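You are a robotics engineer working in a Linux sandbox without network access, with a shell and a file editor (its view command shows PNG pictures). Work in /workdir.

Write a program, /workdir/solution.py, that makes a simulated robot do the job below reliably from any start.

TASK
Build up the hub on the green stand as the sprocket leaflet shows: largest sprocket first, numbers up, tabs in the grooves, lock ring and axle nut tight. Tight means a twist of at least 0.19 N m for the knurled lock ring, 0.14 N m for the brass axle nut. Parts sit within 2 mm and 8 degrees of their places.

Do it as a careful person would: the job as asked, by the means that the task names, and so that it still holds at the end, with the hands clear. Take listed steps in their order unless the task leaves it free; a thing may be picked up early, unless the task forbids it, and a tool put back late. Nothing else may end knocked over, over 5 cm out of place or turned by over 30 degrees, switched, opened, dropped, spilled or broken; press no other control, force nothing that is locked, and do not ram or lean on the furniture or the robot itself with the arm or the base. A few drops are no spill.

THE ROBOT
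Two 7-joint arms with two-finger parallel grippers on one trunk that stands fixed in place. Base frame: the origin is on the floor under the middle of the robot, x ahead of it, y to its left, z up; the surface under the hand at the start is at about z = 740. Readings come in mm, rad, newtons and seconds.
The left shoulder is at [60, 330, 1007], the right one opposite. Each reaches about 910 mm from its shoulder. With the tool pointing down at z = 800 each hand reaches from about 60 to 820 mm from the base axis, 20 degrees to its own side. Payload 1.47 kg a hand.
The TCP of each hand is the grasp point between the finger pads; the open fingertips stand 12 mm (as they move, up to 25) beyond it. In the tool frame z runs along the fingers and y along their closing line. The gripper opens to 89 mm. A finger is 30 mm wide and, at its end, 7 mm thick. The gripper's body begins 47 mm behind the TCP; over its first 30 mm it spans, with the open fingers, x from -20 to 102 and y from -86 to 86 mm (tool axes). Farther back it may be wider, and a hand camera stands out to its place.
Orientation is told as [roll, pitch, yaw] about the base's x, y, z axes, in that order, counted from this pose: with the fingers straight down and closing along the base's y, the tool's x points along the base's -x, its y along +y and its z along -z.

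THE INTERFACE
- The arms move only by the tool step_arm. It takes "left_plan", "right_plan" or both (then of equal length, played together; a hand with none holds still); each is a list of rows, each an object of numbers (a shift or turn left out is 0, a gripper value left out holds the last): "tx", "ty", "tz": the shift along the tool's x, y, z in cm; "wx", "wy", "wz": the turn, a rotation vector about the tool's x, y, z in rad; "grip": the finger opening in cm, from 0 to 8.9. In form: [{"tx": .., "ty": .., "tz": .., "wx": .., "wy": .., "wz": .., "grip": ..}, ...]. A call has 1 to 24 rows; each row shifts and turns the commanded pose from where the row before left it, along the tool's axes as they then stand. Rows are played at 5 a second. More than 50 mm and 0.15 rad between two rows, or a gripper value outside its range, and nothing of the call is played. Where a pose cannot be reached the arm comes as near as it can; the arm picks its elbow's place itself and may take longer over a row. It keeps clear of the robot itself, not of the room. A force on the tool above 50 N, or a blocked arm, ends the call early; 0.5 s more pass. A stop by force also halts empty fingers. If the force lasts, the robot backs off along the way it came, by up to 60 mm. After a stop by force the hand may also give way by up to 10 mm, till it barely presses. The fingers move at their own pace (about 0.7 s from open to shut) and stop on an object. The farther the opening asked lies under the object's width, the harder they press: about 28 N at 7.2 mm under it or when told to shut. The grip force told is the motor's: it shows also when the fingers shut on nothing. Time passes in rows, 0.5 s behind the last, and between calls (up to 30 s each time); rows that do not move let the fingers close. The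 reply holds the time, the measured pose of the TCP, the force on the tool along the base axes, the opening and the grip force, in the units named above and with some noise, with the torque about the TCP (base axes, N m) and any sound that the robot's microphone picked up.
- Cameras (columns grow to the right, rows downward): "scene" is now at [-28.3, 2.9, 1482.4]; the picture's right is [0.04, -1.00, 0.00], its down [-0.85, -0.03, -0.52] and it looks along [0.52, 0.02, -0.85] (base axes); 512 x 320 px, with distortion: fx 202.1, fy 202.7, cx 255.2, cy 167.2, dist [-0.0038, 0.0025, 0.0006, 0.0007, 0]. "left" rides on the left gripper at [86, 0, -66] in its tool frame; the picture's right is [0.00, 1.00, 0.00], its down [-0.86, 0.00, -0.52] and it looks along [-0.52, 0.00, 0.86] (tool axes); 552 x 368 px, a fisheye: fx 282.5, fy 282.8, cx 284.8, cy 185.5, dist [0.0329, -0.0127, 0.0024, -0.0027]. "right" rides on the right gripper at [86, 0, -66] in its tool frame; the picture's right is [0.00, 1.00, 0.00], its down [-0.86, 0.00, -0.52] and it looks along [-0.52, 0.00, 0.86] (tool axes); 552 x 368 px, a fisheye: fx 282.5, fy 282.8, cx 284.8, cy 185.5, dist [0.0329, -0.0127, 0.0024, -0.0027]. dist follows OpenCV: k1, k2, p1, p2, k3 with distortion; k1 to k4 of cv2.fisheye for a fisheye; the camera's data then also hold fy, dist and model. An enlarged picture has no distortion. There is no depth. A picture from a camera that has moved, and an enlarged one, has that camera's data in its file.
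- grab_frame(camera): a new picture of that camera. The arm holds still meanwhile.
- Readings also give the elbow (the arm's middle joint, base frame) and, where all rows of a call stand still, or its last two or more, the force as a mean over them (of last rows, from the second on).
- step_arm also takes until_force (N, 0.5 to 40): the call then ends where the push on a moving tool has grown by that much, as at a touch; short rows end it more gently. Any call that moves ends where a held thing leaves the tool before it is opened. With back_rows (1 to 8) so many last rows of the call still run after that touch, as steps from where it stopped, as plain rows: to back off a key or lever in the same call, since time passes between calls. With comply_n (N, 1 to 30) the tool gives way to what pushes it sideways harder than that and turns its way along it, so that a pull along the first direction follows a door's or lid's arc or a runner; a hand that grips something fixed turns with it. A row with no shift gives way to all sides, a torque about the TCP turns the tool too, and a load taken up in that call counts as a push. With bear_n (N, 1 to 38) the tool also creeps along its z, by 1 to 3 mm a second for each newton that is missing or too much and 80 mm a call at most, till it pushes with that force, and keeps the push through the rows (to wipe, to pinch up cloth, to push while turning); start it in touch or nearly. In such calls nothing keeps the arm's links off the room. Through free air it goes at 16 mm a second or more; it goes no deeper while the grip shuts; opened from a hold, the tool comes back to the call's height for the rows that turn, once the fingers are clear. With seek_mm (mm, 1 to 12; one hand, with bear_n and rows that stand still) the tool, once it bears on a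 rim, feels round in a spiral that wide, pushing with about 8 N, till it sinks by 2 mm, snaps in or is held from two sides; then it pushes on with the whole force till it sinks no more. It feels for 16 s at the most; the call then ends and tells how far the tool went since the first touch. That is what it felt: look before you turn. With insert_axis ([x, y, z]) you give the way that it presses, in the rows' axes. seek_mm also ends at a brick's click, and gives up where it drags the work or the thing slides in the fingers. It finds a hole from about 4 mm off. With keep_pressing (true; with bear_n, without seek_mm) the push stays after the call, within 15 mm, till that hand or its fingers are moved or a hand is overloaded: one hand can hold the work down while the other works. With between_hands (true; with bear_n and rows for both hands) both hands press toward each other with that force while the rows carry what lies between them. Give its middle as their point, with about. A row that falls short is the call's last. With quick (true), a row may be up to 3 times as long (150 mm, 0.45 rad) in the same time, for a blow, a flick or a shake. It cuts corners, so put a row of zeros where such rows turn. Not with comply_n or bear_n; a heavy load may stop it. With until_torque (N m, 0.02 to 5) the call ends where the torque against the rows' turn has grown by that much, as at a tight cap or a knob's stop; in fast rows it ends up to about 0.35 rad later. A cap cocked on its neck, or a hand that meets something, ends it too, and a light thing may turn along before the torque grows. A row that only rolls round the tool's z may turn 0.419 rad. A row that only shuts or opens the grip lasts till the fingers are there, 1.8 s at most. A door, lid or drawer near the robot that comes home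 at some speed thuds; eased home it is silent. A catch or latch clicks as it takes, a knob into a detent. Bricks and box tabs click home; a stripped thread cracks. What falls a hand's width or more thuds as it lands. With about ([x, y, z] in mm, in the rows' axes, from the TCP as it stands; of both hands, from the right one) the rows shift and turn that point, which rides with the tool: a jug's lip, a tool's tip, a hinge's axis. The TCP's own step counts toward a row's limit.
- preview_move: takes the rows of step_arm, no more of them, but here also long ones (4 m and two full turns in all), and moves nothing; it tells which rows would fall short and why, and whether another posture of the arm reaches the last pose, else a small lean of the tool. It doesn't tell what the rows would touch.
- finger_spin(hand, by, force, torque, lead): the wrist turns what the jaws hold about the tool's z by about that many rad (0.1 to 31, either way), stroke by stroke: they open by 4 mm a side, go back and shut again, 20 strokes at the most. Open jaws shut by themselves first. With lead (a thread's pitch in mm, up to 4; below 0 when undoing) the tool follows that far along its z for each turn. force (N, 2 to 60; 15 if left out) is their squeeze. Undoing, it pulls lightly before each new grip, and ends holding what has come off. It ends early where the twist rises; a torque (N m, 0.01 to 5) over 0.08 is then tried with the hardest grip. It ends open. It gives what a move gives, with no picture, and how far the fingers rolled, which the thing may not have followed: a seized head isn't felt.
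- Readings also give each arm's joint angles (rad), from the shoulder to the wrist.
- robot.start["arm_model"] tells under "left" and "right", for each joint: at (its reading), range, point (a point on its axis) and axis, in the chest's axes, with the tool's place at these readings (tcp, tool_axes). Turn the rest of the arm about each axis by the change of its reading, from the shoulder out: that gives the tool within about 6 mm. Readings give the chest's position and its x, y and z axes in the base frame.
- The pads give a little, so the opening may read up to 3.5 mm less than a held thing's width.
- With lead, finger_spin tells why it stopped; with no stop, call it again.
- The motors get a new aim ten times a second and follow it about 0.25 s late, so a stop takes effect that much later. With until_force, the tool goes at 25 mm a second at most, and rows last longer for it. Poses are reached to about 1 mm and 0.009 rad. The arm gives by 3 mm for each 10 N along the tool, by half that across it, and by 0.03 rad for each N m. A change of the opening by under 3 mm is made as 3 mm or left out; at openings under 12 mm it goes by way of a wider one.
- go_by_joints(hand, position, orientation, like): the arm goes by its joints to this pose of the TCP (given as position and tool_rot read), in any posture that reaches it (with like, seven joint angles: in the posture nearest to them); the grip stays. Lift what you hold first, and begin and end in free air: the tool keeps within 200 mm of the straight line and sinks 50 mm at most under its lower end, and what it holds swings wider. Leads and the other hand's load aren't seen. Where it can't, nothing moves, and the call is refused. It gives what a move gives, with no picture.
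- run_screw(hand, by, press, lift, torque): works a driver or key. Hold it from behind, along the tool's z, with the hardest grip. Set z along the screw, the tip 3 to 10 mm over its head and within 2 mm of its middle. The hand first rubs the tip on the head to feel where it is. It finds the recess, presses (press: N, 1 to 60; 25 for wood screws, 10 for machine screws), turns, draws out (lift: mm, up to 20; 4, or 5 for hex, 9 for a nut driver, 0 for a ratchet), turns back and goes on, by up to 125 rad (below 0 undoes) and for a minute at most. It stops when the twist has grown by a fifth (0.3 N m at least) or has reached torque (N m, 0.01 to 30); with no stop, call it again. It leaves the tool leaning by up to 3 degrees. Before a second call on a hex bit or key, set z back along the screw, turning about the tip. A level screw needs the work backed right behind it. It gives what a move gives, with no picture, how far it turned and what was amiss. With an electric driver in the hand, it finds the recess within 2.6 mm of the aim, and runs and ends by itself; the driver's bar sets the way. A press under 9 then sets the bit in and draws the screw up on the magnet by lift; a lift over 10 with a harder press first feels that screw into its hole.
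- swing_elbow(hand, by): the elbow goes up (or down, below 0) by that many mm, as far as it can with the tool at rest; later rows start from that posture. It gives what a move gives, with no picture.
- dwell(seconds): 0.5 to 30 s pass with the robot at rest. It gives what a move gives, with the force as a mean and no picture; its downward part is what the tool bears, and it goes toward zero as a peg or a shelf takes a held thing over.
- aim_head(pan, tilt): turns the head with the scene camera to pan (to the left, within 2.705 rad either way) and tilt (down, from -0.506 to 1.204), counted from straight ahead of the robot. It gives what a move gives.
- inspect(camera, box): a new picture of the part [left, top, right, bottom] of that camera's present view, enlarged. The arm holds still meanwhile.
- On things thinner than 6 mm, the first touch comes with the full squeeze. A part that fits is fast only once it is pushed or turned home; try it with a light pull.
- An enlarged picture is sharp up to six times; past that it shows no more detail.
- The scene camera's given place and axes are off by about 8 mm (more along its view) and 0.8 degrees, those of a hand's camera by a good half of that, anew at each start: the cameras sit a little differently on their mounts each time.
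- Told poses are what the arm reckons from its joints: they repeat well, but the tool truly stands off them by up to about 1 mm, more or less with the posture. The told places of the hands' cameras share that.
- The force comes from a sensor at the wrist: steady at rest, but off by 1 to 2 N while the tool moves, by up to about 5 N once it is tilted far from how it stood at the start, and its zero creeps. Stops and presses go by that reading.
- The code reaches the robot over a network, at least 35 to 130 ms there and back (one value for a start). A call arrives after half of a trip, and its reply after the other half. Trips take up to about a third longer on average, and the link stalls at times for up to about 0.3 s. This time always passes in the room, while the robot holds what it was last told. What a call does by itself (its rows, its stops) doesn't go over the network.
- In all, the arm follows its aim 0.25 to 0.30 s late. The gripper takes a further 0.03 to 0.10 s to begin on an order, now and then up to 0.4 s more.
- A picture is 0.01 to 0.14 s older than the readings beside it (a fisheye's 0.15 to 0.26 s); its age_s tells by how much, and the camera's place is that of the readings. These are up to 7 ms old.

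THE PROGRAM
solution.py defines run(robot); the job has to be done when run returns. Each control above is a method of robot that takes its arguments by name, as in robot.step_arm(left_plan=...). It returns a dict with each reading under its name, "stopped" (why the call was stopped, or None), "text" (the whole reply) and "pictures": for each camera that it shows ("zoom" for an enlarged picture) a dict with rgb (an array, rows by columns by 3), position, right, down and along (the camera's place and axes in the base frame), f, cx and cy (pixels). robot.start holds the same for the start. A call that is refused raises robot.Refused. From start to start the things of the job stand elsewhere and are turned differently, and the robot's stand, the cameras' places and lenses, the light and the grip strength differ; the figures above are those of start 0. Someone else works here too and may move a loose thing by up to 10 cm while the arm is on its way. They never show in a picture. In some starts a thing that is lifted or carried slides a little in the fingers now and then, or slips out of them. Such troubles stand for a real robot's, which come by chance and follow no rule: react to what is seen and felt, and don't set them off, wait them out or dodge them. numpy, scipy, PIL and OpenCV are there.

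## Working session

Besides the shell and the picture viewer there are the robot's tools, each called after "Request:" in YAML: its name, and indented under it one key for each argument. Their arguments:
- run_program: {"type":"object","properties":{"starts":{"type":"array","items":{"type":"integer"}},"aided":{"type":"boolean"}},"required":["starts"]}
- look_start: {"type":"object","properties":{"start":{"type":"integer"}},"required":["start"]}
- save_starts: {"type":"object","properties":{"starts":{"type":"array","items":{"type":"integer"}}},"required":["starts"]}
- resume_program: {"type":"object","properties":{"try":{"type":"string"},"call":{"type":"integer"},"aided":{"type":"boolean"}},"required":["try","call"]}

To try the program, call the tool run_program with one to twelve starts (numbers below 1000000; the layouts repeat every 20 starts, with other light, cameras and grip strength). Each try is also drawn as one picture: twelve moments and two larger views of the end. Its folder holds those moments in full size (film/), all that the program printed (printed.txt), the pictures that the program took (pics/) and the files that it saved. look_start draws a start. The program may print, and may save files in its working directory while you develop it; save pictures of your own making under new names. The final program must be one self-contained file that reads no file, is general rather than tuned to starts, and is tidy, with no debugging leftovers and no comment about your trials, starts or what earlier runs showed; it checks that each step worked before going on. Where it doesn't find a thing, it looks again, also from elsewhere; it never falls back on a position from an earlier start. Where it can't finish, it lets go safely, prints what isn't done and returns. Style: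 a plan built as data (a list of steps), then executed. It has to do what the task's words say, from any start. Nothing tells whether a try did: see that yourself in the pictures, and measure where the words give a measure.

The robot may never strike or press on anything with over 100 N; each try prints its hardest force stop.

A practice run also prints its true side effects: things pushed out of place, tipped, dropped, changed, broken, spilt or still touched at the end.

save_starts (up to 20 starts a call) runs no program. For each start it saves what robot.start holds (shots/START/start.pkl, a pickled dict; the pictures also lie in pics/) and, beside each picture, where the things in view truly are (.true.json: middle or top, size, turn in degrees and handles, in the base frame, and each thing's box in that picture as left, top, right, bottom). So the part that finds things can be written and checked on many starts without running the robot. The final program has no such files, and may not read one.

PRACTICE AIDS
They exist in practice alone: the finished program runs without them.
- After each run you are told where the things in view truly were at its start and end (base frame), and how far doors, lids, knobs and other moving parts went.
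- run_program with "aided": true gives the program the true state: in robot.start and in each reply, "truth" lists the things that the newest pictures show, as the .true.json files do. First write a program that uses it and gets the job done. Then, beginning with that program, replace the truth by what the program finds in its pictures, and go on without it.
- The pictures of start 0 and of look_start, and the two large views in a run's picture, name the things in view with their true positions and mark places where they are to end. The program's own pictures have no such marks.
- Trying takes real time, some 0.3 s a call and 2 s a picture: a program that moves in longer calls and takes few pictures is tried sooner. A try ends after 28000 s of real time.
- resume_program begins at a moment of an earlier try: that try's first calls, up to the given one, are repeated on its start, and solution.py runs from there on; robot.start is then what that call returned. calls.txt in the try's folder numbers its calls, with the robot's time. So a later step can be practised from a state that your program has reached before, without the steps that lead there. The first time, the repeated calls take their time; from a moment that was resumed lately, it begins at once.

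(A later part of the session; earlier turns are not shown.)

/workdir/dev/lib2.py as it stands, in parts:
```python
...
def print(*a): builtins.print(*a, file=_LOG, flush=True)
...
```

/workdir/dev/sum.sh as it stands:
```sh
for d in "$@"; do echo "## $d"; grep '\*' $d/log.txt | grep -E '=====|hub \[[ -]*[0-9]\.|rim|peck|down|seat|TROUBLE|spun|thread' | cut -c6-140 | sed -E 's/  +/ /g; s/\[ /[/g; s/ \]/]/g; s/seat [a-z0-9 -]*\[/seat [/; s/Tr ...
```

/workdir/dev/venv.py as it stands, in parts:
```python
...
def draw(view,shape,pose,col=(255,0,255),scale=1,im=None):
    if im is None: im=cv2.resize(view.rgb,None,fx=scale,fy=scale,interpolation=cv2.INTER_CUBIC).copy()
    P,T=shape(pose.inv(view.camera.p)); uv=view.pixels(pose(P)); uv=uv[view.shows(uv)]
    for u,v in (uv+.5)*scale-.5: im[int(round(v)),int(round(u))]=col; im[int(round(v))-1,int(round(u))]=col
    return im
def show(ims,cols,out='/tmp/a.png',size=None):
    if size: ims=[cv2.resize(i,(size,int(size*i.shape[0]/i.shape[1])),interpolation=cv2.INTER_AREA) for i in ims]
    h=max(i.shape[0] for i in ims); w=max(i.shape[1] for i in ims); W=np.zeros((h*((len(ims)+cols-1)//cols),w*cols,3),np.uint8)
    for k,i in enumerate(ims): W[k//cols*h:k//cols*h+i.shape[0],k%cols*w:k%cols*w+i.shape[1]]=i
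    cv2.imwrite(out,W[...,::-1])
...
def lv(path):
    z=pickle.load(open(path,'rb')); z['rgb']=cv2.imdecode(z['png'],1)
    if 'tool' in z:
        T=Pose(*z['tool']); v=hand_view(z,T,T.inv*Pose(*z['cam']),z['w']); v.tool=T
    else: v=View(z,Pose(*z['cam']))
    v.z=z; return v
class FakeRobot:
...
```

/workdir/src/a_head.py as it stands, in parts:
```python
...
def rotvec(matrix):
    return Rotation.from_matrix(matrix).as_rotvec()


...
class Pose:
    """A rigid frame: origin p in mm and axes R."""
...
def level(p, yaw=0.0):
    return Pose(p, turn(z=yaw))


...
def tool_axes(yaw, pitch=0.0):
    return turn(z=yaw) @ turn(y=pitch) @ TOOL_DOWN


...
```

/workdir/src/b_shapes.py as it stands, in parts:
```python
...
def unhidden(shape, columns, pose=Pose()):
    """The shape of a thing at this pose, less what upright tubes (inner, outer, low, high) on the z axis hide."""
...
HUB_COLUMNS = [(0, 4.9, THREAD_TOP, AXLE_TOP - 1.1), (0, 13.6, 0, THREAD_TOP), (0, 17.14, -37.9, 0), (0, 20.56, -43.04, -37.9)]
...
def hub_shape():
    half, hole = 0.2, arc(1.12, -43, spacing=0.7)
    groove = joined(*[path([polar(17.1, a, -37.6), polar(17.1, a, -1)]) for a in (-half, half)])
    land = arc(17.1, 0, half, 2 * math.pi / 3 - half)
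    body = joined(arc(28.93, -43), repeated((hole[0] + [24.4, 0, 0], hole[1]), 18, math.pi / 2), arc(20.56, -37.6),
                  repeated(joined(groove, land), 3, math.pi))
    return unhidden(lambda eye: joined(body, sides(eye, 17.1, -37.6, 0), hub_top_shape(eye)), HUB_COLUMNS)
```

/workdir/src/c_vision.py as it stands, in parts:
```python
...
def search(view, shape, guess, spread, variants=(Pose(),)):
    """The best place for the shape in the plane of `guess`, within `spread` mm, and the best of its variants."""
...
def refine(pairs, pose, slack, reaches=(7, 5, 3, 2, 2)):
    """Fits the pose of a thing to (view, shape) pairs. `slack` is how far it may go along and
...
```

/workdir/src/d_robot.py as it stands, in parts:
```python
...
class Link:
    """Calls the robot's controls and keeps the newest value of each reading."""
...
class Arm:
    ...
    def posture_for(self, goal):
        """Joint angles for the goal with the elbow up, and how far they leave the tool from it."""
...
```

```bash
cd /workdir && sh dev/sum.sh runs/028_start3 | cut -c1-520; ls runs/028_start1 | head -20; grep -n 'TROUBLE' runs/028_start*/log.txt | cut -c1-150
```

```text
## runs/028_start3

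0 spoke: hub [1.55 -1.5 -0.] 0.94 | rim [-0.57 -1.86 0.59] | hub [1.56 -1.24 0.59] 0.86 | peck [0. 0.] T [0.53 0.11 -1.66] | peck [0. 0.] T [0.63 -0.39 -1.26] | peck [-0.43 0.25] F [-0.17 0.21 -4.46] | down [-0.27 0.11 -37.46] -37.2 6.77 | seat [1.54 -1.28 -0.39] 0.33 5.65 0.86 | 
1 28T: hub [1.98 -1.46 -0.] 0.94 | rim [0.4 0.14 1.08] | hub [1.89 -1.14 1.07] 0.86 | peck [0. 0.] F [-0.23 0.05 -4.48] | down [0.17 -0.35 -31.48] -35.2 4.71 | seat [1.74 -1.57 -0.46] 0.59 0.29 0.83 | 
2 spacer: hub [1.86 -0.44 0.] 0.73 | rim [-1.16 0.15 0.75] | hub [2.1 -1.23 0.75] 0.5 | peck [0. 0.] T [0.17 0.2 -1.6] | peck [0. 0.] T [-0.13 0.1 -1.6] | peck [-0. 0.5] F [0.17 0.2 -3.5] | down [0.27 0.5 -31.6] -33.2 2.54 | seat [2.17 -1.01 -0.45] 0.36 0.0 0.82 | 
3 24T: hub [1.79 -0.31 -0.] 0.98 | rim [-0.09 0.01 0.61] | hub [1.69 -0.26 0.61] 0.92 | peck [0. 0.] F [0.09 -0.28 -3.43] | down [0.19 0.52 -30.23] -30.35 4.99 | seat [1.93 0.12 -0.19] 0.77 0.03 0.71 | 
4 spacer: hub [1.54 -0.82 -0.] 0.74 | rim [-1.84 -0.19 0.61] | hub [1.75 -2.38 0.6] 0.51 | peck [0. 0.] T [0.06 0.21 -0.9] | peck [0. 0.] T [0.16 0.61 -1.1] | peck [-0. 0.5] T [0.06 0.79 -1.49] | hub [1.74 -1.65 0.6] 0.49 | peck [0. -0.5] T [0.07 -0.18 -1.46] | peck [-0.43 0.25] T [-0.43 0.38 -1.76] | peck [0.43 -0.25] T [0.17 0.18 -2.46] | down [-0.13 0.48 -28.06] -28.35 1.2 | seat [1.42 -1.65 -0.3] 0.76 -0.0 0.83 | 
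5 21T: hub [0.81 1.48 0.] 0.07 | rim [0.48 -0.26 0.5] | hub [1.7 -2.63 0.5] 0.46 | peck [0. 0.] T [0.19 0.16 -0.65] | peck [0. 0.] T [0.17 -0.04 -1.35] | peck [-0.07 0.49] T [0.09 0.14 -2.3] | down [-0.01 0.24 -7.1] -25.5 3.64 | down [0.04 0.14 -7.5] -25.5 3.64 | down [-0.01 0.35 -7.88] -25.5 3.64 | down [-0.06 0.36 -8.15] -25.5 3.64 | seat [1.69 -0.92 -0.17] 0.11 -0.02 0.82 | 
6 spacer: hub [1.59 -1.2 -0.] 0.73 | rim [-2.5 0.23 0.62] | hub [1.3 -1.66 0.62] 0.47 | peck [0. 0.] T [0.09 0.23 -1.6] | peck [0. 0.] T [-0.31 0.29 -1.3] | peck [0. 0.5] F [0.1 0.42 -3.8] | down [-0. 0.7 -23.9] -23.5 0.73 | seat [1.4 -1.42 -0.59] 0.6 -0.0 0.84 | 
7 19T: hub [1.91 1.69 -0.] 0.46 | TROUBLE the 19T does not pass the thread | hub [1.69 2.65 0.] 0.4 | TROUBLE the 19T does not pass the thread | hub [1.75 2.28 -0.] 0.63 | TROUBLE the 19T does not pass the thread | hub [1.72 -0.21 0.] 0.85 | rim [-0.5 0.01 1.58] | hub [1.39 -0.43 1.58] 0.68 | peck [0. 0.] T [-0.24 0.7 -1.02] | peck [0. 0.] T [-0.04 0.9 -0.92] | peck [0.12 -0.49] T [-0.14 0.1 -0.72] | hub [1.93 -0.38 1.58] 0.65 | peck [-0.12 0.49] T [-0.16 0.45 -2.49] | down [0.23 0.14 -12.29] -20.65 14.81 | seat [1
8 spacer: hub [2.04 -0.72 0.] 0.82 | rim [2.59 0.06 0.94] | hub [2.26 1.22 0.94] 0.56 | peck [0. 0.] T [0.17 -0.08 -0.1] | peck [0. 0.] T [0.07 -0.18 -0.3] | peck [-0. -0.5] T [-0.03 -0.7 -1.] | hub [2.04 0.35 0.94] 0.53 | peck [0. 0.5] T [-0.12 0.5 -0.75] | peck [0.43 -0.25] T [0.28 -0.7 -1.45] | peck [-0.43 0.25] T [-0.22 0.31 -0.85] | peck [0.43 0.25] T [0.68 -0.09 -0.65] | hub [2.06 0.1 0.94] 0.5 | peck [-0.43 -0.25] F [-0.29 -0.33 -3.4] | down [0.21 -0.33 -17.7] -18.65 1.58 | seat [2.1 -0.01 0.24] 0.14 0.0 0.8
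9 17T: hub [2.07 -0.75 0.] 0.81 | rim [0.18 -0.47 1.43] | hub [2.12 -2.01 1.43] 0.5 | peck [0. 0.] T [-0.18 0.52 -0.4] | peck [0. 0.] T [-0.08 0.02 -0.7] | peck [-0.03 0.5] T [0.22 0.12 -0.8] | hub [1.88 -2.37 1.43] 0.45 | peck [0.03 -0.5] T [0.56 0.33 0.25] | peck [-0.45 0.23] T [0.46 0.53 1.65] | peck [0.45 -0.23] T [0.87 0.15 2.55] | peck [-0.42 -0.27] T [0.36 0.54 3.75] | hub [1.99 -2.1 1.43] 0.48 | peck [0.42 0.27] T [-0.2 0.19 4.63] | peck [-0.05 1.] T [-0.43 0.56 5.73] | peck [0.05 -1.] T [1.1 -0.51 5.83] | 
10 spacer: hub [1.86 -1.03 -0.] 0.85 | rim [1.52 -0.02 0.86] | hub [1.81 0.52 0.85] 0.51 | peck [0. 0.] T [0.28 -0.37 -0.8] | peck [0. 0.] T [0.08 -0.17 -0.2] | peck [-0. -0.5] T [-0.12 -0.36 -0.9] | hub [1.76 -0.15 0.85] 0.54 | peck [0. 0.5] T [0.04 0.27 -0.88] | peck [0.43 -0.25] T [-0.16 -0.23 -1.48] | peck [-0.43 0.25] T [-0.26 -0.29 -1.48] | peck [0.43 0.25] T [-0.36 0.87 -0.48] | hub [1.49 0.2 0.85] 0.53 | peck [-0.43 -0.25] F [0.21 -0.81 -3.53] | down [0.11 -0.65 -8.93] -13.8 2.6 | down [0.11 -0.61 -11.73] -
11 15T: hub [1.98 -0.66 -0.] 0.85 | rim [0.47 0.13 1.13] | hub [0.8 0.27 1.13] 0.53 | peck [0. 0.] T [0.23 -0.31 1.11] | peck [0. 0.] T [0.83 -0.21 1.41] | peck [0.39 -0.32] T [0.53 -0.11 0.01] | hub [1.13 0.29 1.13] 0.54 | peck [-0.39 0.32] T [0.27 -0.1 1.05] | peck [0.47 0.17] T [0.87 0.4 1.75] | peck [-0.47 -0.17] T [-0.13 -0.2 3.55] | peck [0.08 0.49] T [0.21 0.06 5.05] | hub [1.28 0.36 1.13] 0.58 | peck [-0.08 -0.49] T [-0.24 -0.45 5.8] | peck [0.77 -0.64] T [0.16 -0.25 0.1] | peck [-0.77 0.64] T [-0.55 -0.56 
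calls.txt
film
film.png
h003.pkl
h004.pkl
h005.pkl
h006.pkl
h007.pkl
h008.pkl
h009.pkl
h240.pkl
h241.pkl
h242.pkl
h243.pkl
h244.pkl
h245.pkl
h254.pkl
h255.pkl
h256.pkl
h257.pkl
runs/028_start0/log.txt:396:   * TROUBLE the 19-tooth sprocket does not go onto the hub
runs/028_start0/log.txt:457:   * TROUBLE the 19-tooth sprocket does not go onto the hub
runs/028_start0/log.txt:518:   * TROUBLE the 19-tooth sprocket does not go onto the hub
runs/028_start0/log.txt:579:   * TROUBLE the 19-tooth sprocket does not go onto the hub
runs/028_start0/log.txt:749:   * TROUBLE the 17-tooth sprocket does not go onto the hub
runs/028_start0/log.txt:811:   * TROUBLE the 17-tooth sprocket does not go onto the hub
runs/028_start0/log.txt:872:   * TROUBLE the 17-tooth sprocket does not go onto the hub
runs/028_start0/log.txt:1170:   * TROUBLE the 13-tooth sprocket does not go onto the hub
runs/028_start0/log.txt:1232:   * TROUBLE the 13-tooth sprocket does not go onto the hub
runs/028_start0/log.txt:1240:   * TROUBLE the 13-tooth sprocket does not pass the thread
runs/028_start0/log.txt:1248:   * TROUBLE the 13-tooth sprocket does not pass the thread
runs/028_start0/log.txt:1256:   * TROUBLE the 13-tooth sprocket does not pass the thread
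runs/028_start0/log.txt:1264:   * TROUBLE the 13-tooth sprocket does not pass the thread
runs/028_start1/log.txt:166:   * TROUBLE the spacer ring does not go onto the hub
runs/028_start1/log.txt:309:   * TROUBLE the 21-tooth sprocket slipped out
runs/028_start1/log.txt:328:   * TROUBLE the 21-tooth sprocket is not where it was seen
runs/028_start1/log.txt:347:   * TROUBLE the 21-tooth sprocket is not where it was seen
runs/028_start1/log.txt:366:   * TROUBLE the 21-tooth sprocket is not where it was seen
runs/028_start1/log.txt:385:   * TROUBLE the 21-tooth sprocket is not where it was seen
runs/028_start1/log.txt:404:   * TROUBLE the 21-tooth sprocket is not where it was seen
runs/028_start2/log.txt:167:   * TROUBLE not home
runs/028_start2/log.txt:391:   * TROUBLE not home
runs/028_start2/log.txt:512:   * TROUBLE the 19-tooth sprocket does not go onto the hub
runs/028_start2/log.txt:573:   * TROUBLE the 19-tooth sprocket does not go onto the hub
runs/028_start2/log.txt:634:   * TROUBLE the 19-tooth sprocket does not go onto the hub
runs/028_start2/log.txt:811:   * TROUBLE the 17-tooth sprocket does not go onto the hub
runs/028_start2/log.txt:872:   * TROUBLE the 17-tooth sprocket does not go onto the hub
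runs/028_start2/log.txt:933:   * TROUBLE the 17-tooth sprocket does not go onto the hub
runs/028_start2/log.txt:994:   * TROUBLE the 17-tooth sprocket does not go onto the hub
runs/028_start2/log.txt:1153:   * TROUBLE the 15-tooth sprocket does not go onto the hub
runs/028_start2/log.txt:1525:   * TROUBLE the axle nut does not go onto the hub
runs/028_start2/log.txt:1583:   * TROUBLE the axle nut does not go onto the hub
runs/028_start2/log.txt:1641:   * TROUBLE the axle nut does not go onto the hub
runs/028_start2/log.txt:1699:   * TROUBLE the axle nut does not go onto the hub
runs/028_start2/log.txt:1757:   * TROUBLE the axle nut does not go onto the hub
runs/028_start2/log.txt:1815:   * TROUBLE the axle nut does not go onto the hub
runs/028_start3/log.txt:317:   * TROUBLE the 19-tooth sprocket does not pass the thread
runs/028_start3/log.txt:325:   * TROUBLE the 19-tooth sprocket does not pass the thread
runs/028_start3/log.txt:333:   * TROUBLE the 19-tooth sprocket does not pass the thread
runs/028_start3/log.txt:494:   * TROUBLE the 17-tooth sprocket does not go onto the hub
runs/028_start3/log.txt:677:   * TROUBLE the 15-tooth sprocket does not go onto the hub
runs/028_start3/log.txt:738:   * TROUBLE the 15-tooth sprocket does not go onto the hub
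runs/028_start3/log.txt:799:   * TROUBLE the 15-tooth sprocket does not go onto the hub
runs/028_start3/log.txt:860:   * TROUBLE the 15-tooth sprocket does not go onto the hub
runs/028_start3/log.txt:922:   * TROUBLE the 15-tooth sprocket does not go onto the hub
runs/028_start3/log.txt:983:   * TROUBLE the 15-tooth sprocket does not go onto the hub
```

```bash
cd /workdir && awk '/===== 5/{f=1} f' runs/028_start1/log.txt | cut -c1-260 | head -24; cat runs/028_start1/printed.txt | tail -5; ls runs/028_start1 | grep -v pkl
```

```text
   * ===== 5 21-tooth sprocket
#228 t=379.3 step l n=13  p[305.9, 339.4, 835.6] r[-0.002, 0.0, 1.572] F[0.2, -0.2, -0.5] T[0.04, 0.02, 0.01] w=88.9 gf=0.1 q7=-1.669  
   * look 21-tooth sprocket [309.99 365.19 763.21] 0.0 0.0 0.85
   * grasp left 1.57 0.0 [-24.     0.     8.46] 12
#230 t=381.8 step l n=4  p[310.0, 341.5, 836.6] r[-0.002, 0.0, 1.574] F[-0.2, -0.1, -0.8] T[0.01, -0.03, 0.01] w=88.9 gf=0.1 q7=-1.672  
#231 t=383.0 step l n=3  p[309.8, 341.7, 796.3] r[0.0, 0.0, 1.572] F[0.2, -0.3, -0.5] T[0.05, 0.04, 0.01] w=88.9 gf=0.1 q7=-1.669  
   * again [309.84 365.25 763.08] 0.0 0.0 0.85 0.88
#233 t=384.4 step l n=3  p[309.7, 341.6, 786.2] r[-0.002, 0.0, 1.574] F[0.0, -0.2, -0.4] T[0.03, 0.0, 0.01] w=88.9 gf=0.1 q7=-1.667  
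#234 t=386.6 step l n=8 {'until_force': 3} p[310.3, 341.5, 771.3] r[0.0, 0.0, 1.574] F[0.2, -0.2, -0.6] T[0.03, 0.03, 0.02] w=88.9 gf=0.0 q7=-1.663  
#235 t=388.5 step l n=3  p[310.6, 341.0, 771.9] r[0.0, 0.0, 1.572] F[0.3, -1.4, -0.3] T[0.02, 0.04, 0.0] w=84.3 gf=27.0 q7=-1.662  
#236 t=390.1 step l n=5 {'until_force': 12} p[310.5, 341.3, 781.9] r[-0.002, 0.0, 1.574] F[0.1, -0.2, -0.6] T[0.03, 0.02, 0.01] w=76.3 gf=0.2 q7=-1.663 STOP 5 (left): the held thing left the tool; the commanded pose is now the measured one 
   * TROUBLE the 21-tooth sprocket slipped out
#237 t=391.5 step l n=3  p[310.5, 341.3, 781.9] r[-0.002, 0.0, 1.574] F[0.1, -0.2, -0.8] T[0.02, 0.01, 0.01] w=88.9 gf=0.0 q7=-1.663  
#238 t=393.1 step l n=5  p[310.6, 341.4, 826.9] r[-0.002, 0.0, 1.574] F[-0.1, -0.2, -0.7] T[0.02, -0.01, 0.01] w=88.9 gf=0.2 q7=-1.662  
#239 t=395.6 step l n=10  p[279.7, 479.9, 1019.5] r[-0.002, 0.0, 1.573] F[-0.1, -0.1, -0.8] T[0.01, -0.02, 0.01] w=88.9 gf=0.0 q7=-1.99  
#246 t=400.5 step r n=17  p[444.2, 69.4, 954.5] r[0.004, 0.25, -2.988] F[-0.8, 0.0, 0.3] T[0.03, -0.11, 0.01] w=88.9 gf=0.0 q7=0.499  
   * hub [385.23  59.64 874.48] 0.0 head error [ 4.77  2.36 -0.  ] [(array([384.32,  60.49, 873.93]), 0.002), (array([385.23,  59.64, 874.48]), 0.002)]
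   * 13-tooth sprocket 0.89[-125.   -3.] 0.44[ -12. -252.] 0.29[-122. -154.] 0.28[-102. -292.]
   * spacer ring 0.87[-103. -292.] 0.87[-128.  -86.] 0.87[-116. -223.] 0.87[-120. -155.] 0.86[-131.   80.]
   * 15-tooth sprocket 0.87[   2. -154.] 0.40[-128.   -3.] 0.30[ -15. -251.] 0.27[-129.  -84.]
   * 17-tooth sprocket 0.80[-43. 179.] 0.34[   6. -152.] 0.31[-124.   -3.] 0.30[-86. 323.]
   * lock ring 0.79[ -22. -346.] 0.26[ 84. 159.] 0.25[  94. -305.]
   * 19-tooth sprocket 0.77[ 105. -173.] 0.27[-80. 320.]
   * axle nut 0.70[-106. -361.] 0.44[-60.  96.] 0.27[228. 280.] 0.25[ 214. -181.] 0.15[179.  43.]
gave up at 21-tooth sprocket
calls.txt
film
film.png
log.txt
pics
printed.txt
solution.py
```

```bash
cd /workdir && head -75 runs/028_start3/log.txt | cut -c1-215 | grep -v 'sprocket\|spacer ring\|lock ring\|axle nut'
```

```text
#1 t=2.2 go_b l n=0  p[280.1, 480.2, 1020.0] r[0.002, 0.0, 1.576] F[-0.3, 0.4, 0.1] T[-0.07, -0.05, 0.01] w=88.8 gf=0.1 q7=-1.915  
#2 t=4.8 go_b r n=0  p[279.8, -479.6, 1019.8] r[0.002, -0.002, -1.567] F[-0.1, -0.2, 0.1] T[0.04, -0.02, 0.0] w=88.8 gf=0.0 q7=-1.922  
#10 t=9.7 step l n=15  p[434.5, 20.6, 1003.0] r[0.003, 0.0, 1.573] F[-0.8, 0.3, 0.1] T[-0.05, -0.12, 0.01] w=88.8 gf=0.0 q7=-0.862  
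#11 t=11.4 step l n=3  p[434.4, 20.7, 1003.0] r[0.003, 0.0, 1.573] F[-0.8, 0.3, 0.2] T[-0.05, -0.12, 0.0] w=30.0 gf=0.0 q7=-0.862  
#13 t=13.8 step l n=3  p[434.4, 20.7, 1002.9] r[0.003, 0.0, 1.573] F[-0.7, 0.4, 0.3] T[-0.06, -0.12, 0.0] w=60.1 gf=0.1 q7=-0.862  
#15 t=15.9 step l n=3  p[434.4, 20.7, 1002.9] r[0.003, 0.0, 1.573] F[-0.7, 0.4, 0.3] T[-0.06, -0.11, 0.0] w=88.8 gf=0.1 q7=-0.862  
#17 t=18.5 step l n=6  p[495.0, -40.7, 982.5] r[0.0, -0.002, 1.566] F[-0.4, 0.5, 0.3] T[-0.08, -0.06, 0.0] w=88.8 gf=0.2 q7=-0.747  
#19 t=22.4 step l n=4  p[484.8, -39.7, 945.2] r[0.0, -0.002, 1.566] F[-0.4, 0.4, -0.2] T[-0.07, -0.07, 0.0] w=88.8 gf=0.1 q7=-0.73  
#21 t=26.7 step l n=17  p[279.5, 480.1, 1019.2] r[-0.002, 0.0, 1.573] F[-0.7, 0.0, 0.2] T[0.0, -0.11, 0.0] w=88.8 gf=0.2 q7=-1.955  
#22 t=30.2 step r n=14  p[424.7, -98.9, 1004.8] r[0.002, -0.002, -1.565] F[-0.5, -0.1, -0.1] T[0.01, -0.07, 0.01] w=88.8 gf=0.1 q7=-1.063  
#23 t=32.0 step r n=3  p[424.7, -98.9, 1004.7] r[0.002, -0.002, -1.573] F[-0.5, -0.3, -0.1] T[0.04, -0.07, 0.01] w=30.0 gf=0.0 q7=-1.058  
#25 t=34.5 step r n=3  p[424.7, -98.9, 1004.7] r[0.002, -0.002, -1.573] F[-0.5, -0.1, -0.1] T[0.02, -0.08, 0.01] w=60.1 gf=0.0 q7=-1.058  
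#27 t=36.6 step r n=3  p[424.7, -98.9, 1004.7] r[0.002, -0.002, -1.573] F[-0.4, 0.1, -0.1] T[-0.02, -0.07, 0.01] w=88.8 gf=0.1 q7=-1.058  
#29 t=39.4 step r n=7  p[485.3, -40.0, 944.5] r[0.0, -0.002, -1.573] F[-0.4, -0.2, -0.1] T[0.02, -0.06, 0.0] w=88.8 gf=0.0 q7=-0.904  
#31 t=43.9 step r n=18  p[544.9, -45.3, 954.5] r[0.002, 0.248, 3.058] F[-0.5, -0.5, -0.1] T[0.06, -0.06, 0.02] w=88.8 gf=0.1 q7=0.826  
   * hub [484.84 -39.97 874.75] 0.0 head error [10.16 -0.03 -0.  ] [(array([485.02, -39.42, 874.84]), 0.0), (array([484.84, -39.97, 874.75]), 0.002)]
   * sleeve 0.83[112. -50.] 0.40[113. -52.] 0.19[191. 300.] 0.15[197. 355.]
   * spoke guard 0.53[ 83. 316.]
   * ===== 0 spoke guard
#33 t=59.5 step r n=18  p[279.3, -479.8, 1019.1] r[0.0, 0.0, -1.573] F[-0.5, -0.3, -0.1] T[0.05, -0.07, 0.01] w=88.8 gf=0.1 q7=-1.735  
#34 t=64.4 step l n=20  p[564.1, 278.0, 845.9] r[0.002, 0.789, 2.625] F[0.4, 0.2, -0.1] T[-0.03, 0.05, -0.03] w=81.8 gf=0.1 q7=-2.264  
   * look spoke guard [568.44 269.69 763.72] -0.0 0.0 0.88
   * grasp left 2.62 0.0 [-10.05  -0.    16.7 ] 12
#36 t=66.8 step l n=4  p[563.6, 272.0, 847.0] r[0.002, 0.789, 2.616] F[0.5, 0.4, -0.5] T[-0.08, 0.01, -0.05] w=62.0 gf=0.0 q7=-2.258  
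#37 t=68.1 step l n=3  p[564.1, 272.2, 808.0] r[0.002, 0.789, 2.616] F[0.4, 0.3, -0.3] T[-0.06, 0.02, -0.05] w=62.0 gf=0.0 q7=-2.433  
   * again [568.3  269.71 763.44] -0.0 0.0 0.87 0.87
#39 t=69.8 step l n=3  p[564.0, 272.1, 796.2] r[0.003, 0.789, 2.616] F[0.3, 0.2, -0.3] T[-0.05, 0.01, -0.04] w=62.0 gf=0.1 q7=-2.477  
#40 t=71.8 step l n=7 {'until_force': 3} p[564.7, 271.4, 782.2] r[0.002, 0.789, 2.616] F[-0.2, 0.3, 0.1] T[-0.03, -0.02, -0.01] w=62.0 gf=0.1 q7=-2.524  
#41 t=73.8 step l n=3  p[563.5, 272.2, 783.4] r[0.003, 0.785, 2.62] F[-2.6, 1.6, 3.2] T[-0.08, 0.06, -0.04] w=56.1 gf=26.9 q7=-2.515  
#42 t=75.5 step l n=5 {'until_force': 12} p[564.1, 271.1, 792.2] r[0.0, 0.787, 2.617] F[0.1, 0.1, -0.8] T[-0.05, -0.04, -0.02] w=56.1 gf=26.4 q7=-2.491  
#43 t=77.0 step l n=4  p[564.3, 271.9, 847.6] r[0.002, 0.787, 2.617] F[0.0, 0.2, -0.8] T[-0.07, -0.04, -0.03] w=56.1 gf=26.9 q7=-2.255  
#44 t=80.6 step l n=14  p[480.9, -37.4, 939.0] r[0.004, 0.785, 2.62] F[0.4, -0.1, -0.5] T[-0.01, 0.01, 0.0] w=54.8 gf=27.5 q7=0.077  
   * held [0.85 0.81 1.36] [ 4.1  -0.    3.25] 0.64
   * hub [ 1.55 -1.5  -0.  ] 0.94
#46 t=82.1 step l n=3  p[482.3, -36.1, 939.2] r[0.133, 0.778, 2.7] F[0.3, 0.1, -0.6] T[-0.04, 0.0, -0.02] w=54.8 gf=27.8 q7=0.117  
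#47 t=84.2 step l n=7 {'until_force': 3} p[482.5, -35.8, 912.1] r[0.133, 0.778, 2.7] F[0.1, -0.2, -0.5] T[-0.02, -0.01, 0.0] w=54.8 gf=28.1 q7=0.26  
#48 t=86.5 step l n=8 {'until_force': 3} p[482.7, -35.4, 900.5] r[0.131, 0.778, 2.698] F[0.2, -0.2, -0.4] T[0.0, 0.0, 0.0] w=54.8 gf=28.0 q7=0.307  
#49 t=87.7 step l n=3  p[481.4, -37.9, 900.4] r[0.133, 0.778, 2.7] F[0.2, 0.1, -0.3] T[-0.02, 0.01, -0.01] w=54.8 gf=27.5 q7=0.302  
#50 t=90.2 step l n=18 {'until_force': 1.2} p[481.3, -37.2, 897.6] r[0.133, 0.778, 2.698] F[0.1, 0.4, 0.2] T[-0.08, -0.02, -0.05] w=54.8 gf=28.0 q7=0.311 STOP 9 (left): F 
   * held [ 0.01 -0.06 -0.02] [-0.05 -0.04 -0.17] 0.65
   * rim [-0.57 -1.86  0.59]
   * hub [ 1.56 -1.24  0.59] 0.86
#52 t=91.9 step l n=4  p[482.2, -34.9, 899.3] r[0.133, 0.778, 2.7] F[0.0, 0.2, -0.3] T[-0.05, 0.0, -0.02] w=54.8 gf=27.4 q7=0.311  
#53 t=94.7 step l n=15 {'until_force': 1.2} p[482.2, -35.0, 895.9] r[0.127, 0.785, 2.697] F[-0.1, 0.4, -0.3] T[-0.05, 0.0, -0.04] w=54.8 gf=28.0 q7=0.311 STOP 11 (left): F 
   * peck [0. 0.] True [ 0.53  0.11 -1.66]
#54 t=96.2 step l n=4  p[482.4, -35.5, 897.5] r[0.127, 0.785, 2.697] F[0.1, 0.4, -0.5] T[-0.08, -0.02, -0.04] w=54.8 gf=27.9 q7=0.309  
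#55 t=98.1 step l n=10 {'until_force': 1.2} p[482.3, -35.5, 896.3] r[0.127, 0.785, 2.697] F[0.0, 0.7, -0.4] T[-0.1, -0.02, -0.06] w=54.8 gf=27.9 q7=0.312 STOP 6 (left): F 
   * peck [0. 0.] True [ 0.63 -0.39 -1.26]
#56 t=99.5 step l n=4  p[481.3, -34.3, 897.7] r[0.127, 0.785, 2.697] F[0.0, 0.4, -0.3] T[-0.06, 0.0, -0.03] w=54.8 gf=28.1 q7=0.305  
#57 t=102.4 step l n=11 {'until_force': 1.2} p[481.5, -34.9, 893.1] r[0.127, 0.785, 2.697] F[0.0, 0.2, -0.4] T[-0.04, -0.02, -0.02] w=54.8 gf=27.8 q7=0.321  
   * peck [-0.43  0.25] False [-0.17  0.21 -4.46]
#58 t=107.9 step l n=24 {'until_force': 2.5} p[481.5, -35.1, 866.2] r[0.127, 0.785, 2.697] F[0.2, 0.1, -0.2] T[-0.03, 0.02, -0.02] w=54.8 gf=27.7 q7=0.391  
#59 t=109.5 step l n=5 {'until_force': 2.5} p[481.4, -35.0, 860.1] r[0.127, 0.785, 2.697] F[-0.1, 0.4, -0.3] T[-0.05, -0.02, -0.03] w=54.8 gf=27.6 q7=0.401  
   * down [ -0.27   0.11 -37.46] -37.2 6.77
#60 t=111.0 step l n=3  p[481.4, -34.9, 860.1] r[0.127, 0.785, 2.697] F[-0.1, 0.5, -0.2] T[-0.07, -0.02, -0.03] w=61.7 gf=0.1 q7=0.401  
#61 t=112.7 step l n=5  p[481.7, -34.8, 905.2] r[0.124, 0.778, 2.693] F[0.0, 0.4, -0.2] T[-0.07, -0.02, -0.04] w=61.7 gf=0.0 q7=0.307  
   * seat spoke guard [ 1.54 -1.28 -0.39] 0.33 5.65 0.86
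#63 t=117.3 step l n=12  p[570.9, 127.9, 847.2] r[0.002, 0.787, 2.101] F[0.0, 0.1, -0.1] T[-0.02, 0.01, -0.01] w=72.3 gf=0.1 q7=-0.688  
   * grasp left 2.09 0.0 [-10.05  -0.    18.06] 12
#65 t=119.9 step l n=4  p[568.9, 124.2, 848.4] r[0.002, 0.787, 2.093] F[0.5, 0.3, 0.1] T[-0.02, 0.06, -0.06] w=53.5 gf=0.1 q7=-0.686  
#66 t=121.2 step l n=3  p[569.7, 124.7, 808.0] r[0.009, 0.794, 2.096] F[-0.1, 0.2, -0.2] T[-0.04, -0.02, 0.01] w=53.5 gf=0.2 q7=-0.723  
   * again [572.38 119.74 763.01] -0.01 0.01 0.7 0.86
```

```bash
cd /workdir && for s in 0 1 2 3; do sh dev/sum.sh runs/028_start$s | grep -oE '^[0-9]+ [a-z0-9T]+: hub \[[^]]*\] [0-9.]+' | tr '\n' ';'; echo; done; ls runs | tail -22 | tr '\n' ' '; python3 -c "
from PIL import Image
im=Image.open('runs/028_start3/film.png'); print(im.size)"; ls runs/028_start3/film
```

```text
0 spoke: hub [0.35 0.14 -0.] 0.92;1 28T: hub [0.47 0.36 -0.] 0.96;2 spacer: hub [0.33 -0.38 -0.] 0.78;3 24T: hub [-0.05 -0.3 -0.] 0.93;4 spacer: hub [0.42 -0.46 -0.] 0.76;5 21T: hub [-0.88 0.05 -0.] 0.37;6 spacer: hub [-0.13 -0.12 -0.] 0.75;7 19T: hub [0.13 -0.35 -0.] 0.88;8 spacer: hub [-0.15 0.35 0.] 0.76;9 17T: hub [-0.21 0.26 -0.] 0.86;10 spacer: hub [-0.45 -0.19 -0.] 0.78;11 15T: hub [-0.31 -0.3 -0.] 0.89;12 spacer: hub [-0.41 -0.47 0.] 0.77;13 13T: hub [-0.34 -0.53 -0.] 0.82;
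0 spoke: hub [0.38 -0.35 -0.] 0.95;1 28T: hub [0.52 -0.21 0.] 0.94;2 spacer: hub [-0.03 0.38 -0.] 0.81;3 24T: hub [0.65 0.41 -0.] 0.9;4 spacer: hub [0.15 -0.18 0.] 0.77;
0 spoke: hub [-0.17 -0.67 -0.] 0.98;1 28T: hub [0.35 -0.35 0.] 0.98;2 spacer: hub [-0.01 0.1 -0.] 0.75;3 24T: hub [0.22 0.78 -0.] 0.95;4 spacer: hub [0.11 0.18 -0.] 0.76;5 21T: hub [0.23 0.56 -0.] 0.88;6 spacer: hub [0.22 0.26 -0.] 0.77;7 19T: hub [0.29 -0.58 -0.] 0.86;8 spacer: hub [-0.11 -0.01 0.] 0.78;9 17T: hub [0.36 0.4 -0.] 0.85;10 spacer: hub [-0.24 -0.63 0.] 0.78;11 15T: hub [0.45 -0.61 -0.] 0.88;12 spacer: hub [-0.65 -0.55 0.] 0.79;13 13T: hub [-0.01 -0.18 -0.] 0.87;14 spacer: hub [-0.36 -0.24 0.] 0.8;15 12T: hub [-0.98 -0.52 0.] 0.84;16 lock: hub [-0.47 -0.44 0.] 0.71;17 sleeve: hub [-0.52 0.22 0.] 0.75;18 axle: hub [-0.37 -0.33 0.] 0.74;
0 spoke: hub [1.55 -1.5 -0.] 0.94;1 28T: hub [1.98 -1.46 -0.] 0.94;2 spacer: hub [1.86 -0.44 0.] 0.73;3 24T: hub [1.79 -0.31 -0.] 0.98;4 spacer: hub [1.54 -0.82 -0.] 0.74;5 21T: hub [0.81 1.48 0.] 0.07;6 spacer: hub [1.59 -1.2 -0.] 0.73;7 19T: hub [1.91 1.69 -0.] 0.46;8 spacer: hub [2.04 -0.72 0.] 0.82;9 17T: hub [2.07 -0.75 0.] 0.81;10 spacer: hub [1.86 -1.03 -0.] 0.85;11 15T: hub [1.98 -0.66 -0.] 0.85;
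024_start8 024_start9 025_start10 025_start11 025_start12 025_start13 025_start14 025_start15 025_start16 025_start17 025_start18 025_start19 026_start0 026_start1 026_start2 026_start3 027_start0 027_start3 028_start0 028_start1 028_start2 028_start3 (1280, 1000)
00_0s.png
01_39s.png
02_86s.png
03_133s.png
04_186s.png
05_267s.png
06_418s.png
07_576s.png
08_751s.png
09_878s.png
10_1029s.png
11_1169s.png
```

```bash
cd /workdir && head -50 runs/027_start3/log.txt | grep '\* hub'; cat > /tmp/q.py <<'E'
exec(open('dev/venv.py').read())
ims=[]
for n in (20,30,45):
    v=lv(f'runs/028_start3/v{n:03d}.pkl')
    hub=level([485,-39.7,874.8])
    shape=hub_shape() if n<40 else unhidden(hub_top_shape,HUB_COLUMNS)
    p,s=refine([(v,shape)],search(v,shape,hub,4),[3,3,3,0.05,0.05,0.05]); print(n,p.p,rotvec(p.R)*57.3,s)
    ims.append(draw(v,shape,hub))
show(ims,3,size=500)
E
python3 /tmp/q.py
```

```text
   * hub [485.13 -38.71 876.3 ] 0.0 head error [ 9.87 -1.29 -0.  ] [(array([485.12, -40.24, 875.92]), -0.001), (array([485.13, -38.71, 876.3 ]), 0.001)]
   * hub [-0.19  0.02 -0.  ] 0.82
   * hub [-0.01 -0.3  -0.  ] 0.69
20 [485.08 -39.32 874.7 ] [-0.08  0.14  0.02] 0.8012334011575998
30 [484.86 -39.93 874.79] [-0.04  0.06  0.08] 0.8233176296274074
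45 [486.6  -41.09 872.98] [-0.5  -0.13  0.  ] 0.9752364559441029
```

View /tmp/a.png

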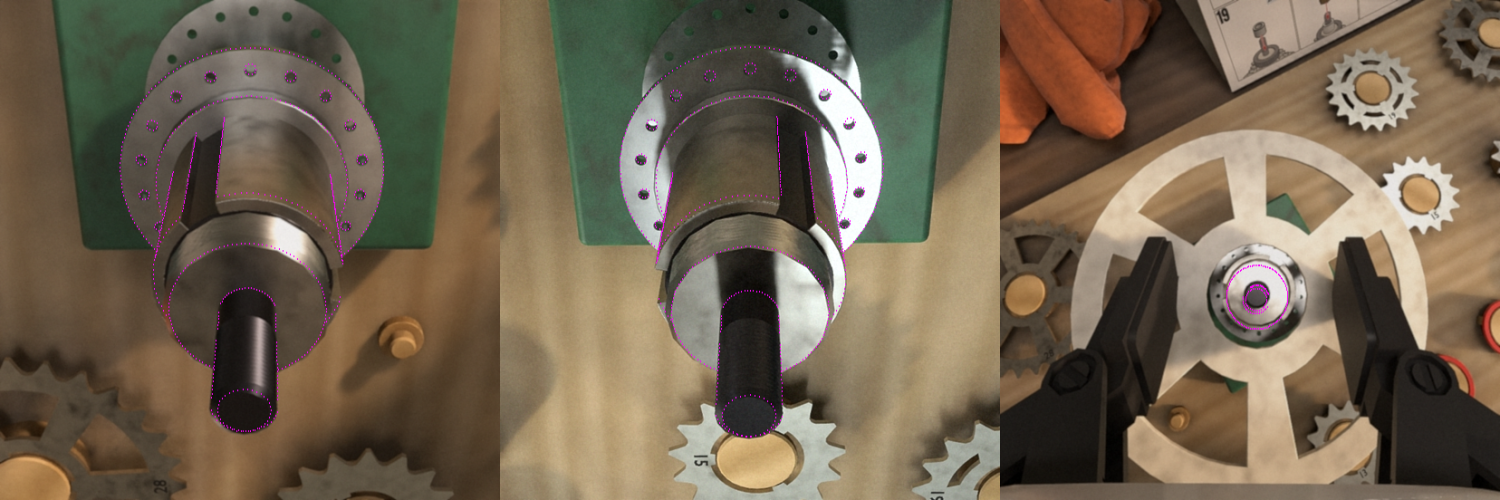

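```bash
cd /workdir && cat > /tmp/q.py <<'E'
exec(open('dev/venv.py').read())
import glob
ims=[]
for f in ['runs/028_start3/v032.pkl']:
    v=lv(f)
    hub=level([485,-39.7,874.8])
    shape=hub_shape()
    p,s=refine([(v,shape)],search(v,shape,hub,4),[3,3,3,0.05,0.05,0.05]); print(f,p.p,rotvec(p.R)*57.3,s)
    ims.append(draw(v,shape,hub))
im=cv2.imread('runs/028_start3/film.png')[...,::-1]
ims.append(im[600:1000,:640]); ims.append(im[600:1000,640:])
show(ims,3,size=600)
E
python3 /tmp/q.py; sed -n 30,50p runs/027_start3/log.txt | cut -c1-150 | grep '^#'
```

```text
runs/028_start3/v032.pkl [484.64 -39.6  874.17] [ 0.26  0.15 -0.43] 0.8499694443528005
#33 t=53.4 step r n=18  p[279.4, -479.9, 1020.4] r[0.0, 0.0, -1.576] F[-0.3, -0.2, 0.1] T[0.02, -0.03, 0.0] w=88.8 gf=0.2 q7=-1.728  
#34 t=57.0 step l n=13  p[346.5, 183.8, 847.5] r[0.002, 0.002, 1.572] F[-1.0, 0.4, 0.1] T[-0.08, -0.15, 0.0] w=68.0 gf=0.1 q7=-1.255  
#36 t=59.1 step l n=4  p[352.0, 182.3, 846.3] r[0.002, 0.002, 1.572] F[-0.9, 0.0, 0.0] T[-0.01, -0.14, 0.0] w=47.9 gf=0.0 q7=-1.248  
#37 t=60.4 step l n=3  p[351.9, 181.7, 806.8] r[0.002, 0.002, 1.572] F[-0.9, 0.3, 0.0] T[-0.04, -0.14, 0.0] w=47.9 gf=0.0 q7=-1.208  
#39 t=61.9 step l n=3  p[352.5, 182.6, 796.0] r[0.002, 0.002, 1.572] F[-0.8, 0.6, 0.1] T[-0.09, -0.13, 0.0] w=47.9 gf=0.2 q7=-1.194  
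#40 t=64.2 step l n=8 {'until_force': 3} p[351.9, 182.1, 781.3] r[0.002, 0.002, 1.572] F[-0.4, 0.3, 0.0] T[-0.05, -0.05, 0.0] w=47.9 gf=0.0 q7=-1.161 
#41 t=66.2 step l n=3  p[351.9, 182.1, 781.4] r[0.002, 0.002, 1.572] F[-0.4, 0.3, 0.0] T[-0.05, -0.05, 0.0] w=41.6 gf=27.4 q7=-1.161  
#42 t=67.9 step l n=5 {'until_force': 12} p[351.9, 182.4, 791.7] r[0.002, 0.002, 1.572] F[-0.3, 0.5, 0.0] T[-0.08, -0.04, 0.0] w=41.6 gf=26.6 q7=-1.18
#43 t=69.3 step l n=4  p[352.1, 181.9, 847.3] r[0.002, 0.002, 1.572] F[-0.4, 0.2, -0.1] T[-0.04, -0.07, 0.0] w=41.6 gf=27.1 q7=-1.244  
#44 t=72.5 step l n=12  p[483.8, -41.0, 939.9] r[0.002, 0.001, 1.574] F[-0.9, 0.2, -0.4] T[-0.04, -0.14, 0.0] w=41.6 gf=27.1 q7=-0.696  
#46 t=73.9 step l n=3  p[484.8, -40.9, 940.1] r[0.002, 0.001, 1.574] F[-0.9, 0.1, -0.5] T[-0.01, -0.14, 0.0] w=41.6 gf=27.8 q7=-0.696  
#47 t=75.8 step l n=6 {'until_force': 4} p[484.9, -40.8, 911.1] r[0.002, 0.001, 1.574] F[-0.3, -0.1, 0.0] T[0.01, -0.05, 0.0] w=41.6 gf=27.6 q7=-0.682
#48 t=77.1 step l n=3  p[484.9, -40.8, 911.4] r[0.002, 0.001, 1.574] F[-0.4, 0.0, -0.1] T[-0.01, -0.06, 0.0] w=41.6 gf=27.3 q7=-0.682  
```

View /tmp/a.png

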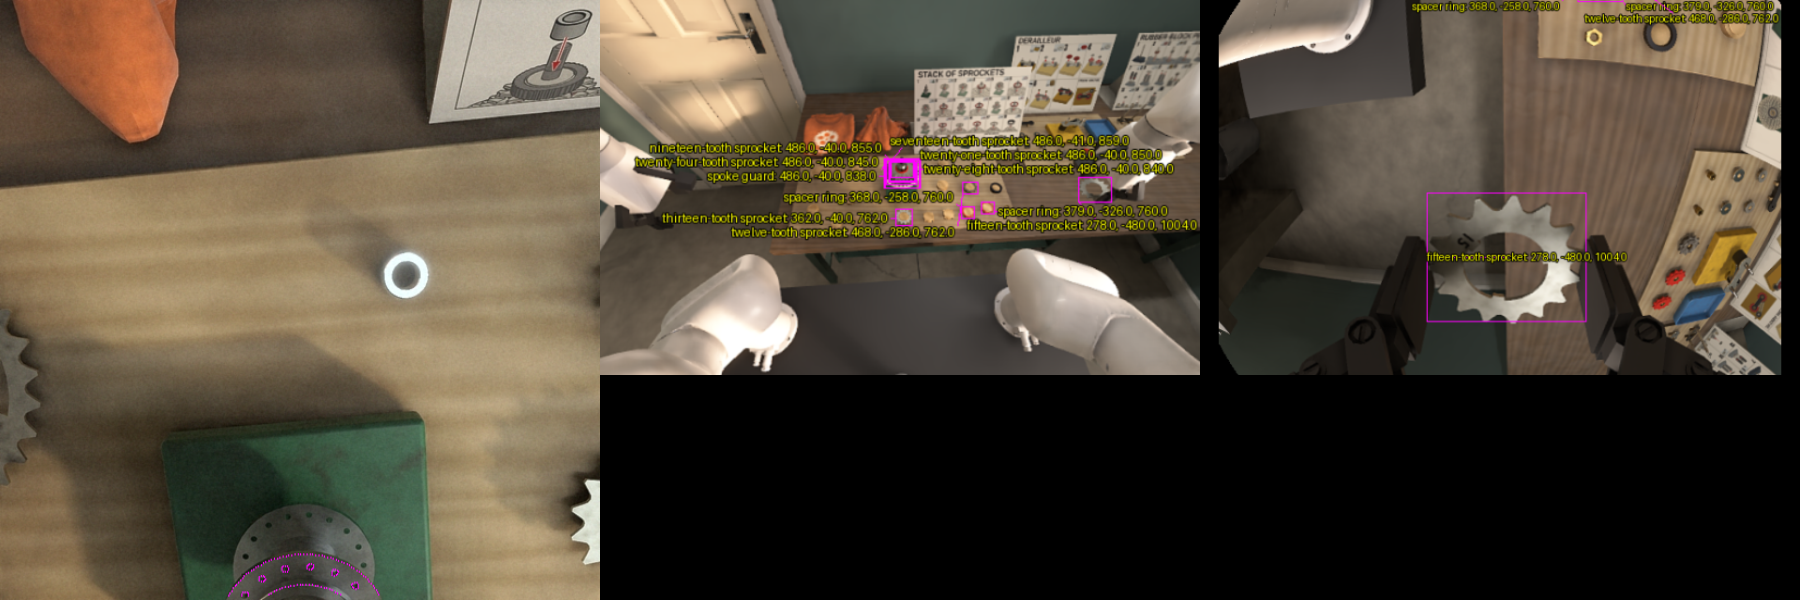

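```bash
cd /workdir && sed -n 43,46p runs/028_start3/calls.txt | cut -c1-400; cat > /tmp/q.py <<'E'
exec(open('dev/venv.py').read())
link=Link(FakeRobot(3)); arm=Arm(link,'left')
R=tool_axes(2.62,0.785)
for s in np.linspace(0,1,9):
    p=np.array([564,272,953.7])*(1-s)+s*np.array([481,-37,953.7])
    print(p,*arm.posture_for(Pose(p,R)))
print(arm.model['range'])
E
python3 /tmp/q.py; for s in 0 1 2 3; do grep -A9 'grasp .* \[-10' runs/028_start$s/log.txt | grep '^#' | grep -E 'n=1[0-9]|n=2[0-9]' | cut -c1-170; done
```

```text
43 77.0 s step_arm
44 80.6 s step_arm
45 80.8 s inspect
46 82.1 s step_arm
[564.  272.  953.7] [ 0.43 -0.14 -0.3   2.46  1.25  0.26 -1.55] 4.682332535663948e-13
[553.62 233.38 953.7 ] [ 0.55 -0.16 -0.3   2.48  1.27  0.16 -1.49] 2.4314447513473686e-13
[543.25 194.75 953.7 ] [ 0.68 -0.16 -0.3   2.49  1.29  0.07 -1.42] 1.594772789997316e-13
[532.88 156.12 953.7 ] [ 0.8  -0.14 -0.3   2.49  1.28 -0.01 -1.33] 2.0577926025793486e-13
[522.5 117.5 953.7] [ 0.9  -0.11 -0.3   2.5   1.18 -0.09 -1.15] 1.2124663213027629e-05
[512.12  78.88 953.7 ] [ 0.67 -0.09 -0.3   2.56 -0.66 -0.14  0.53] 0.09987860172044824
[501.75  40.25 953.7 ] [ 0.71 -0.04 -0.3   2.42 -1.22 -0.07  1.14] 5.937611290245907e-10
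[491.38   1.62 953.7 ] [ 0.81 -0.01 -0.3   2.36 -1.28 -0.    1.27] 3.3270551641934086e-13
[481.  -37.  953.7] [ 0.91  0.03 -0.3   2.31 -1.25  0.06  1.33] 2.6815305840261857e-13
[[-3.05433, 3.05433], [-2.02458, 2.05949], [-3.05433, 3.05433], [-0.05236, 3.15905], [-3.05433, 3.05433], [-1.65806, 3.10669], [-3.05433, 3.05433]]
#44 t=75.4 step l n=14  p[429.9, -37.7, 939.0] r[-0.002, 0.785, 2.62] F[0.3, 0.4, 0.4] T[0.0, 0.09, -0.06] w=56.0 gf=27.7 q7=-0.241  
#69 t=117.5 step l n=11  p[431.6, -34.4, 939.8] r[0.0, 0.785, 2.094] F[0.1, 0.3, -0.2] T[0.04, 0.06, -0.03] w=46.4 gf=27.0 q7=-1.614  
#120 t=206.1 step r n=13  p[431.4, -44.2, 940.4] r[0.003, 0.78, -2.089] F[-0.5, 0.9, -0.7] T[-0.11, -0.05, -0.05] w=46.4 gf=27.1 q7=-1.6  
#44 t=76.9 step l n=14  p[380.6, 62.6, 938.1] r[0.012, 0.787, 2.623] F[1.3, 0.2, -0.4] T[-0.03, 0.1, -0.08] w=56.0 gf=28.0 q7=-0.654  
#69 t=117.8 step l n=11  p[381.7, 65.2, 938.7] r[0.0, 0.785, 2.092] F[1.4, 0.6, -1.1] T[-0.08, 0.13, -0.15] w=46.5 gf=27.3 q7=-1.627  
#176 t=292.8 step r n=13  p[382.3, 55.5, 937.7] r[0.01, 0.784, -2.093] F[-0.4, -0.2, -0.6] T[0.06, -0.07, -0.01] w=46.5 gf=27.5 q7=-1.616  
#59 t=105.5 step l n=14  p[430.5, 11.7, 938.5] r[0.005, 0.787, 2.621] F[-0.1, 0.4, -0.4] T[-0.06, -0.02, -0.02] w=55.9 gf=22.5 q7=-0.557  
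#84 t=146.7 step l n=11  p[432.3, 14.6, 939.4] r[0.002, 0.785, 2.095] F[0.1, 0.3, -1.1] T[-0.07, -0.01, -0.01] w=46.3 gf=19.5 q7=-0.663  
#180 t=301.7 step r n=13  p[432.3, 4.0, 939.1] r[0.002, 0.787, -2.095] F[0.1, -0.2, -1.0] T[0.05, -0.01, 0.02] w=46.3 gf=18.9 q7=-1.66  
#44 t=80.6 step l n=14  p[480.9, -37.4, 939.0] r[0.004, 0.785, 2.62] F[0.4, -0.1, -0.5] T[-0.01, 0.01, 0.0] w=54.8 gf=27.5 q7=0.077  
#73 t=133.2 step l n=11  p[482.2, -34.8, 939.4] r[0.002, 0.787, 2.093] F[-0.1, -0.1, -1.3] T[-0.03, -0.02, 0.02] w=46.5 gf=27.4 q7=-0.307  
#126 t=232.0 step r n=13  p[481.6, -44.5, 938.9] r[0.002, 0.784, -2.091] F[0.4, -0.1, -0.6] T[-0.01, 0.1, 0.03] w=46.5 gf=27.4 q7=-1.677  
```

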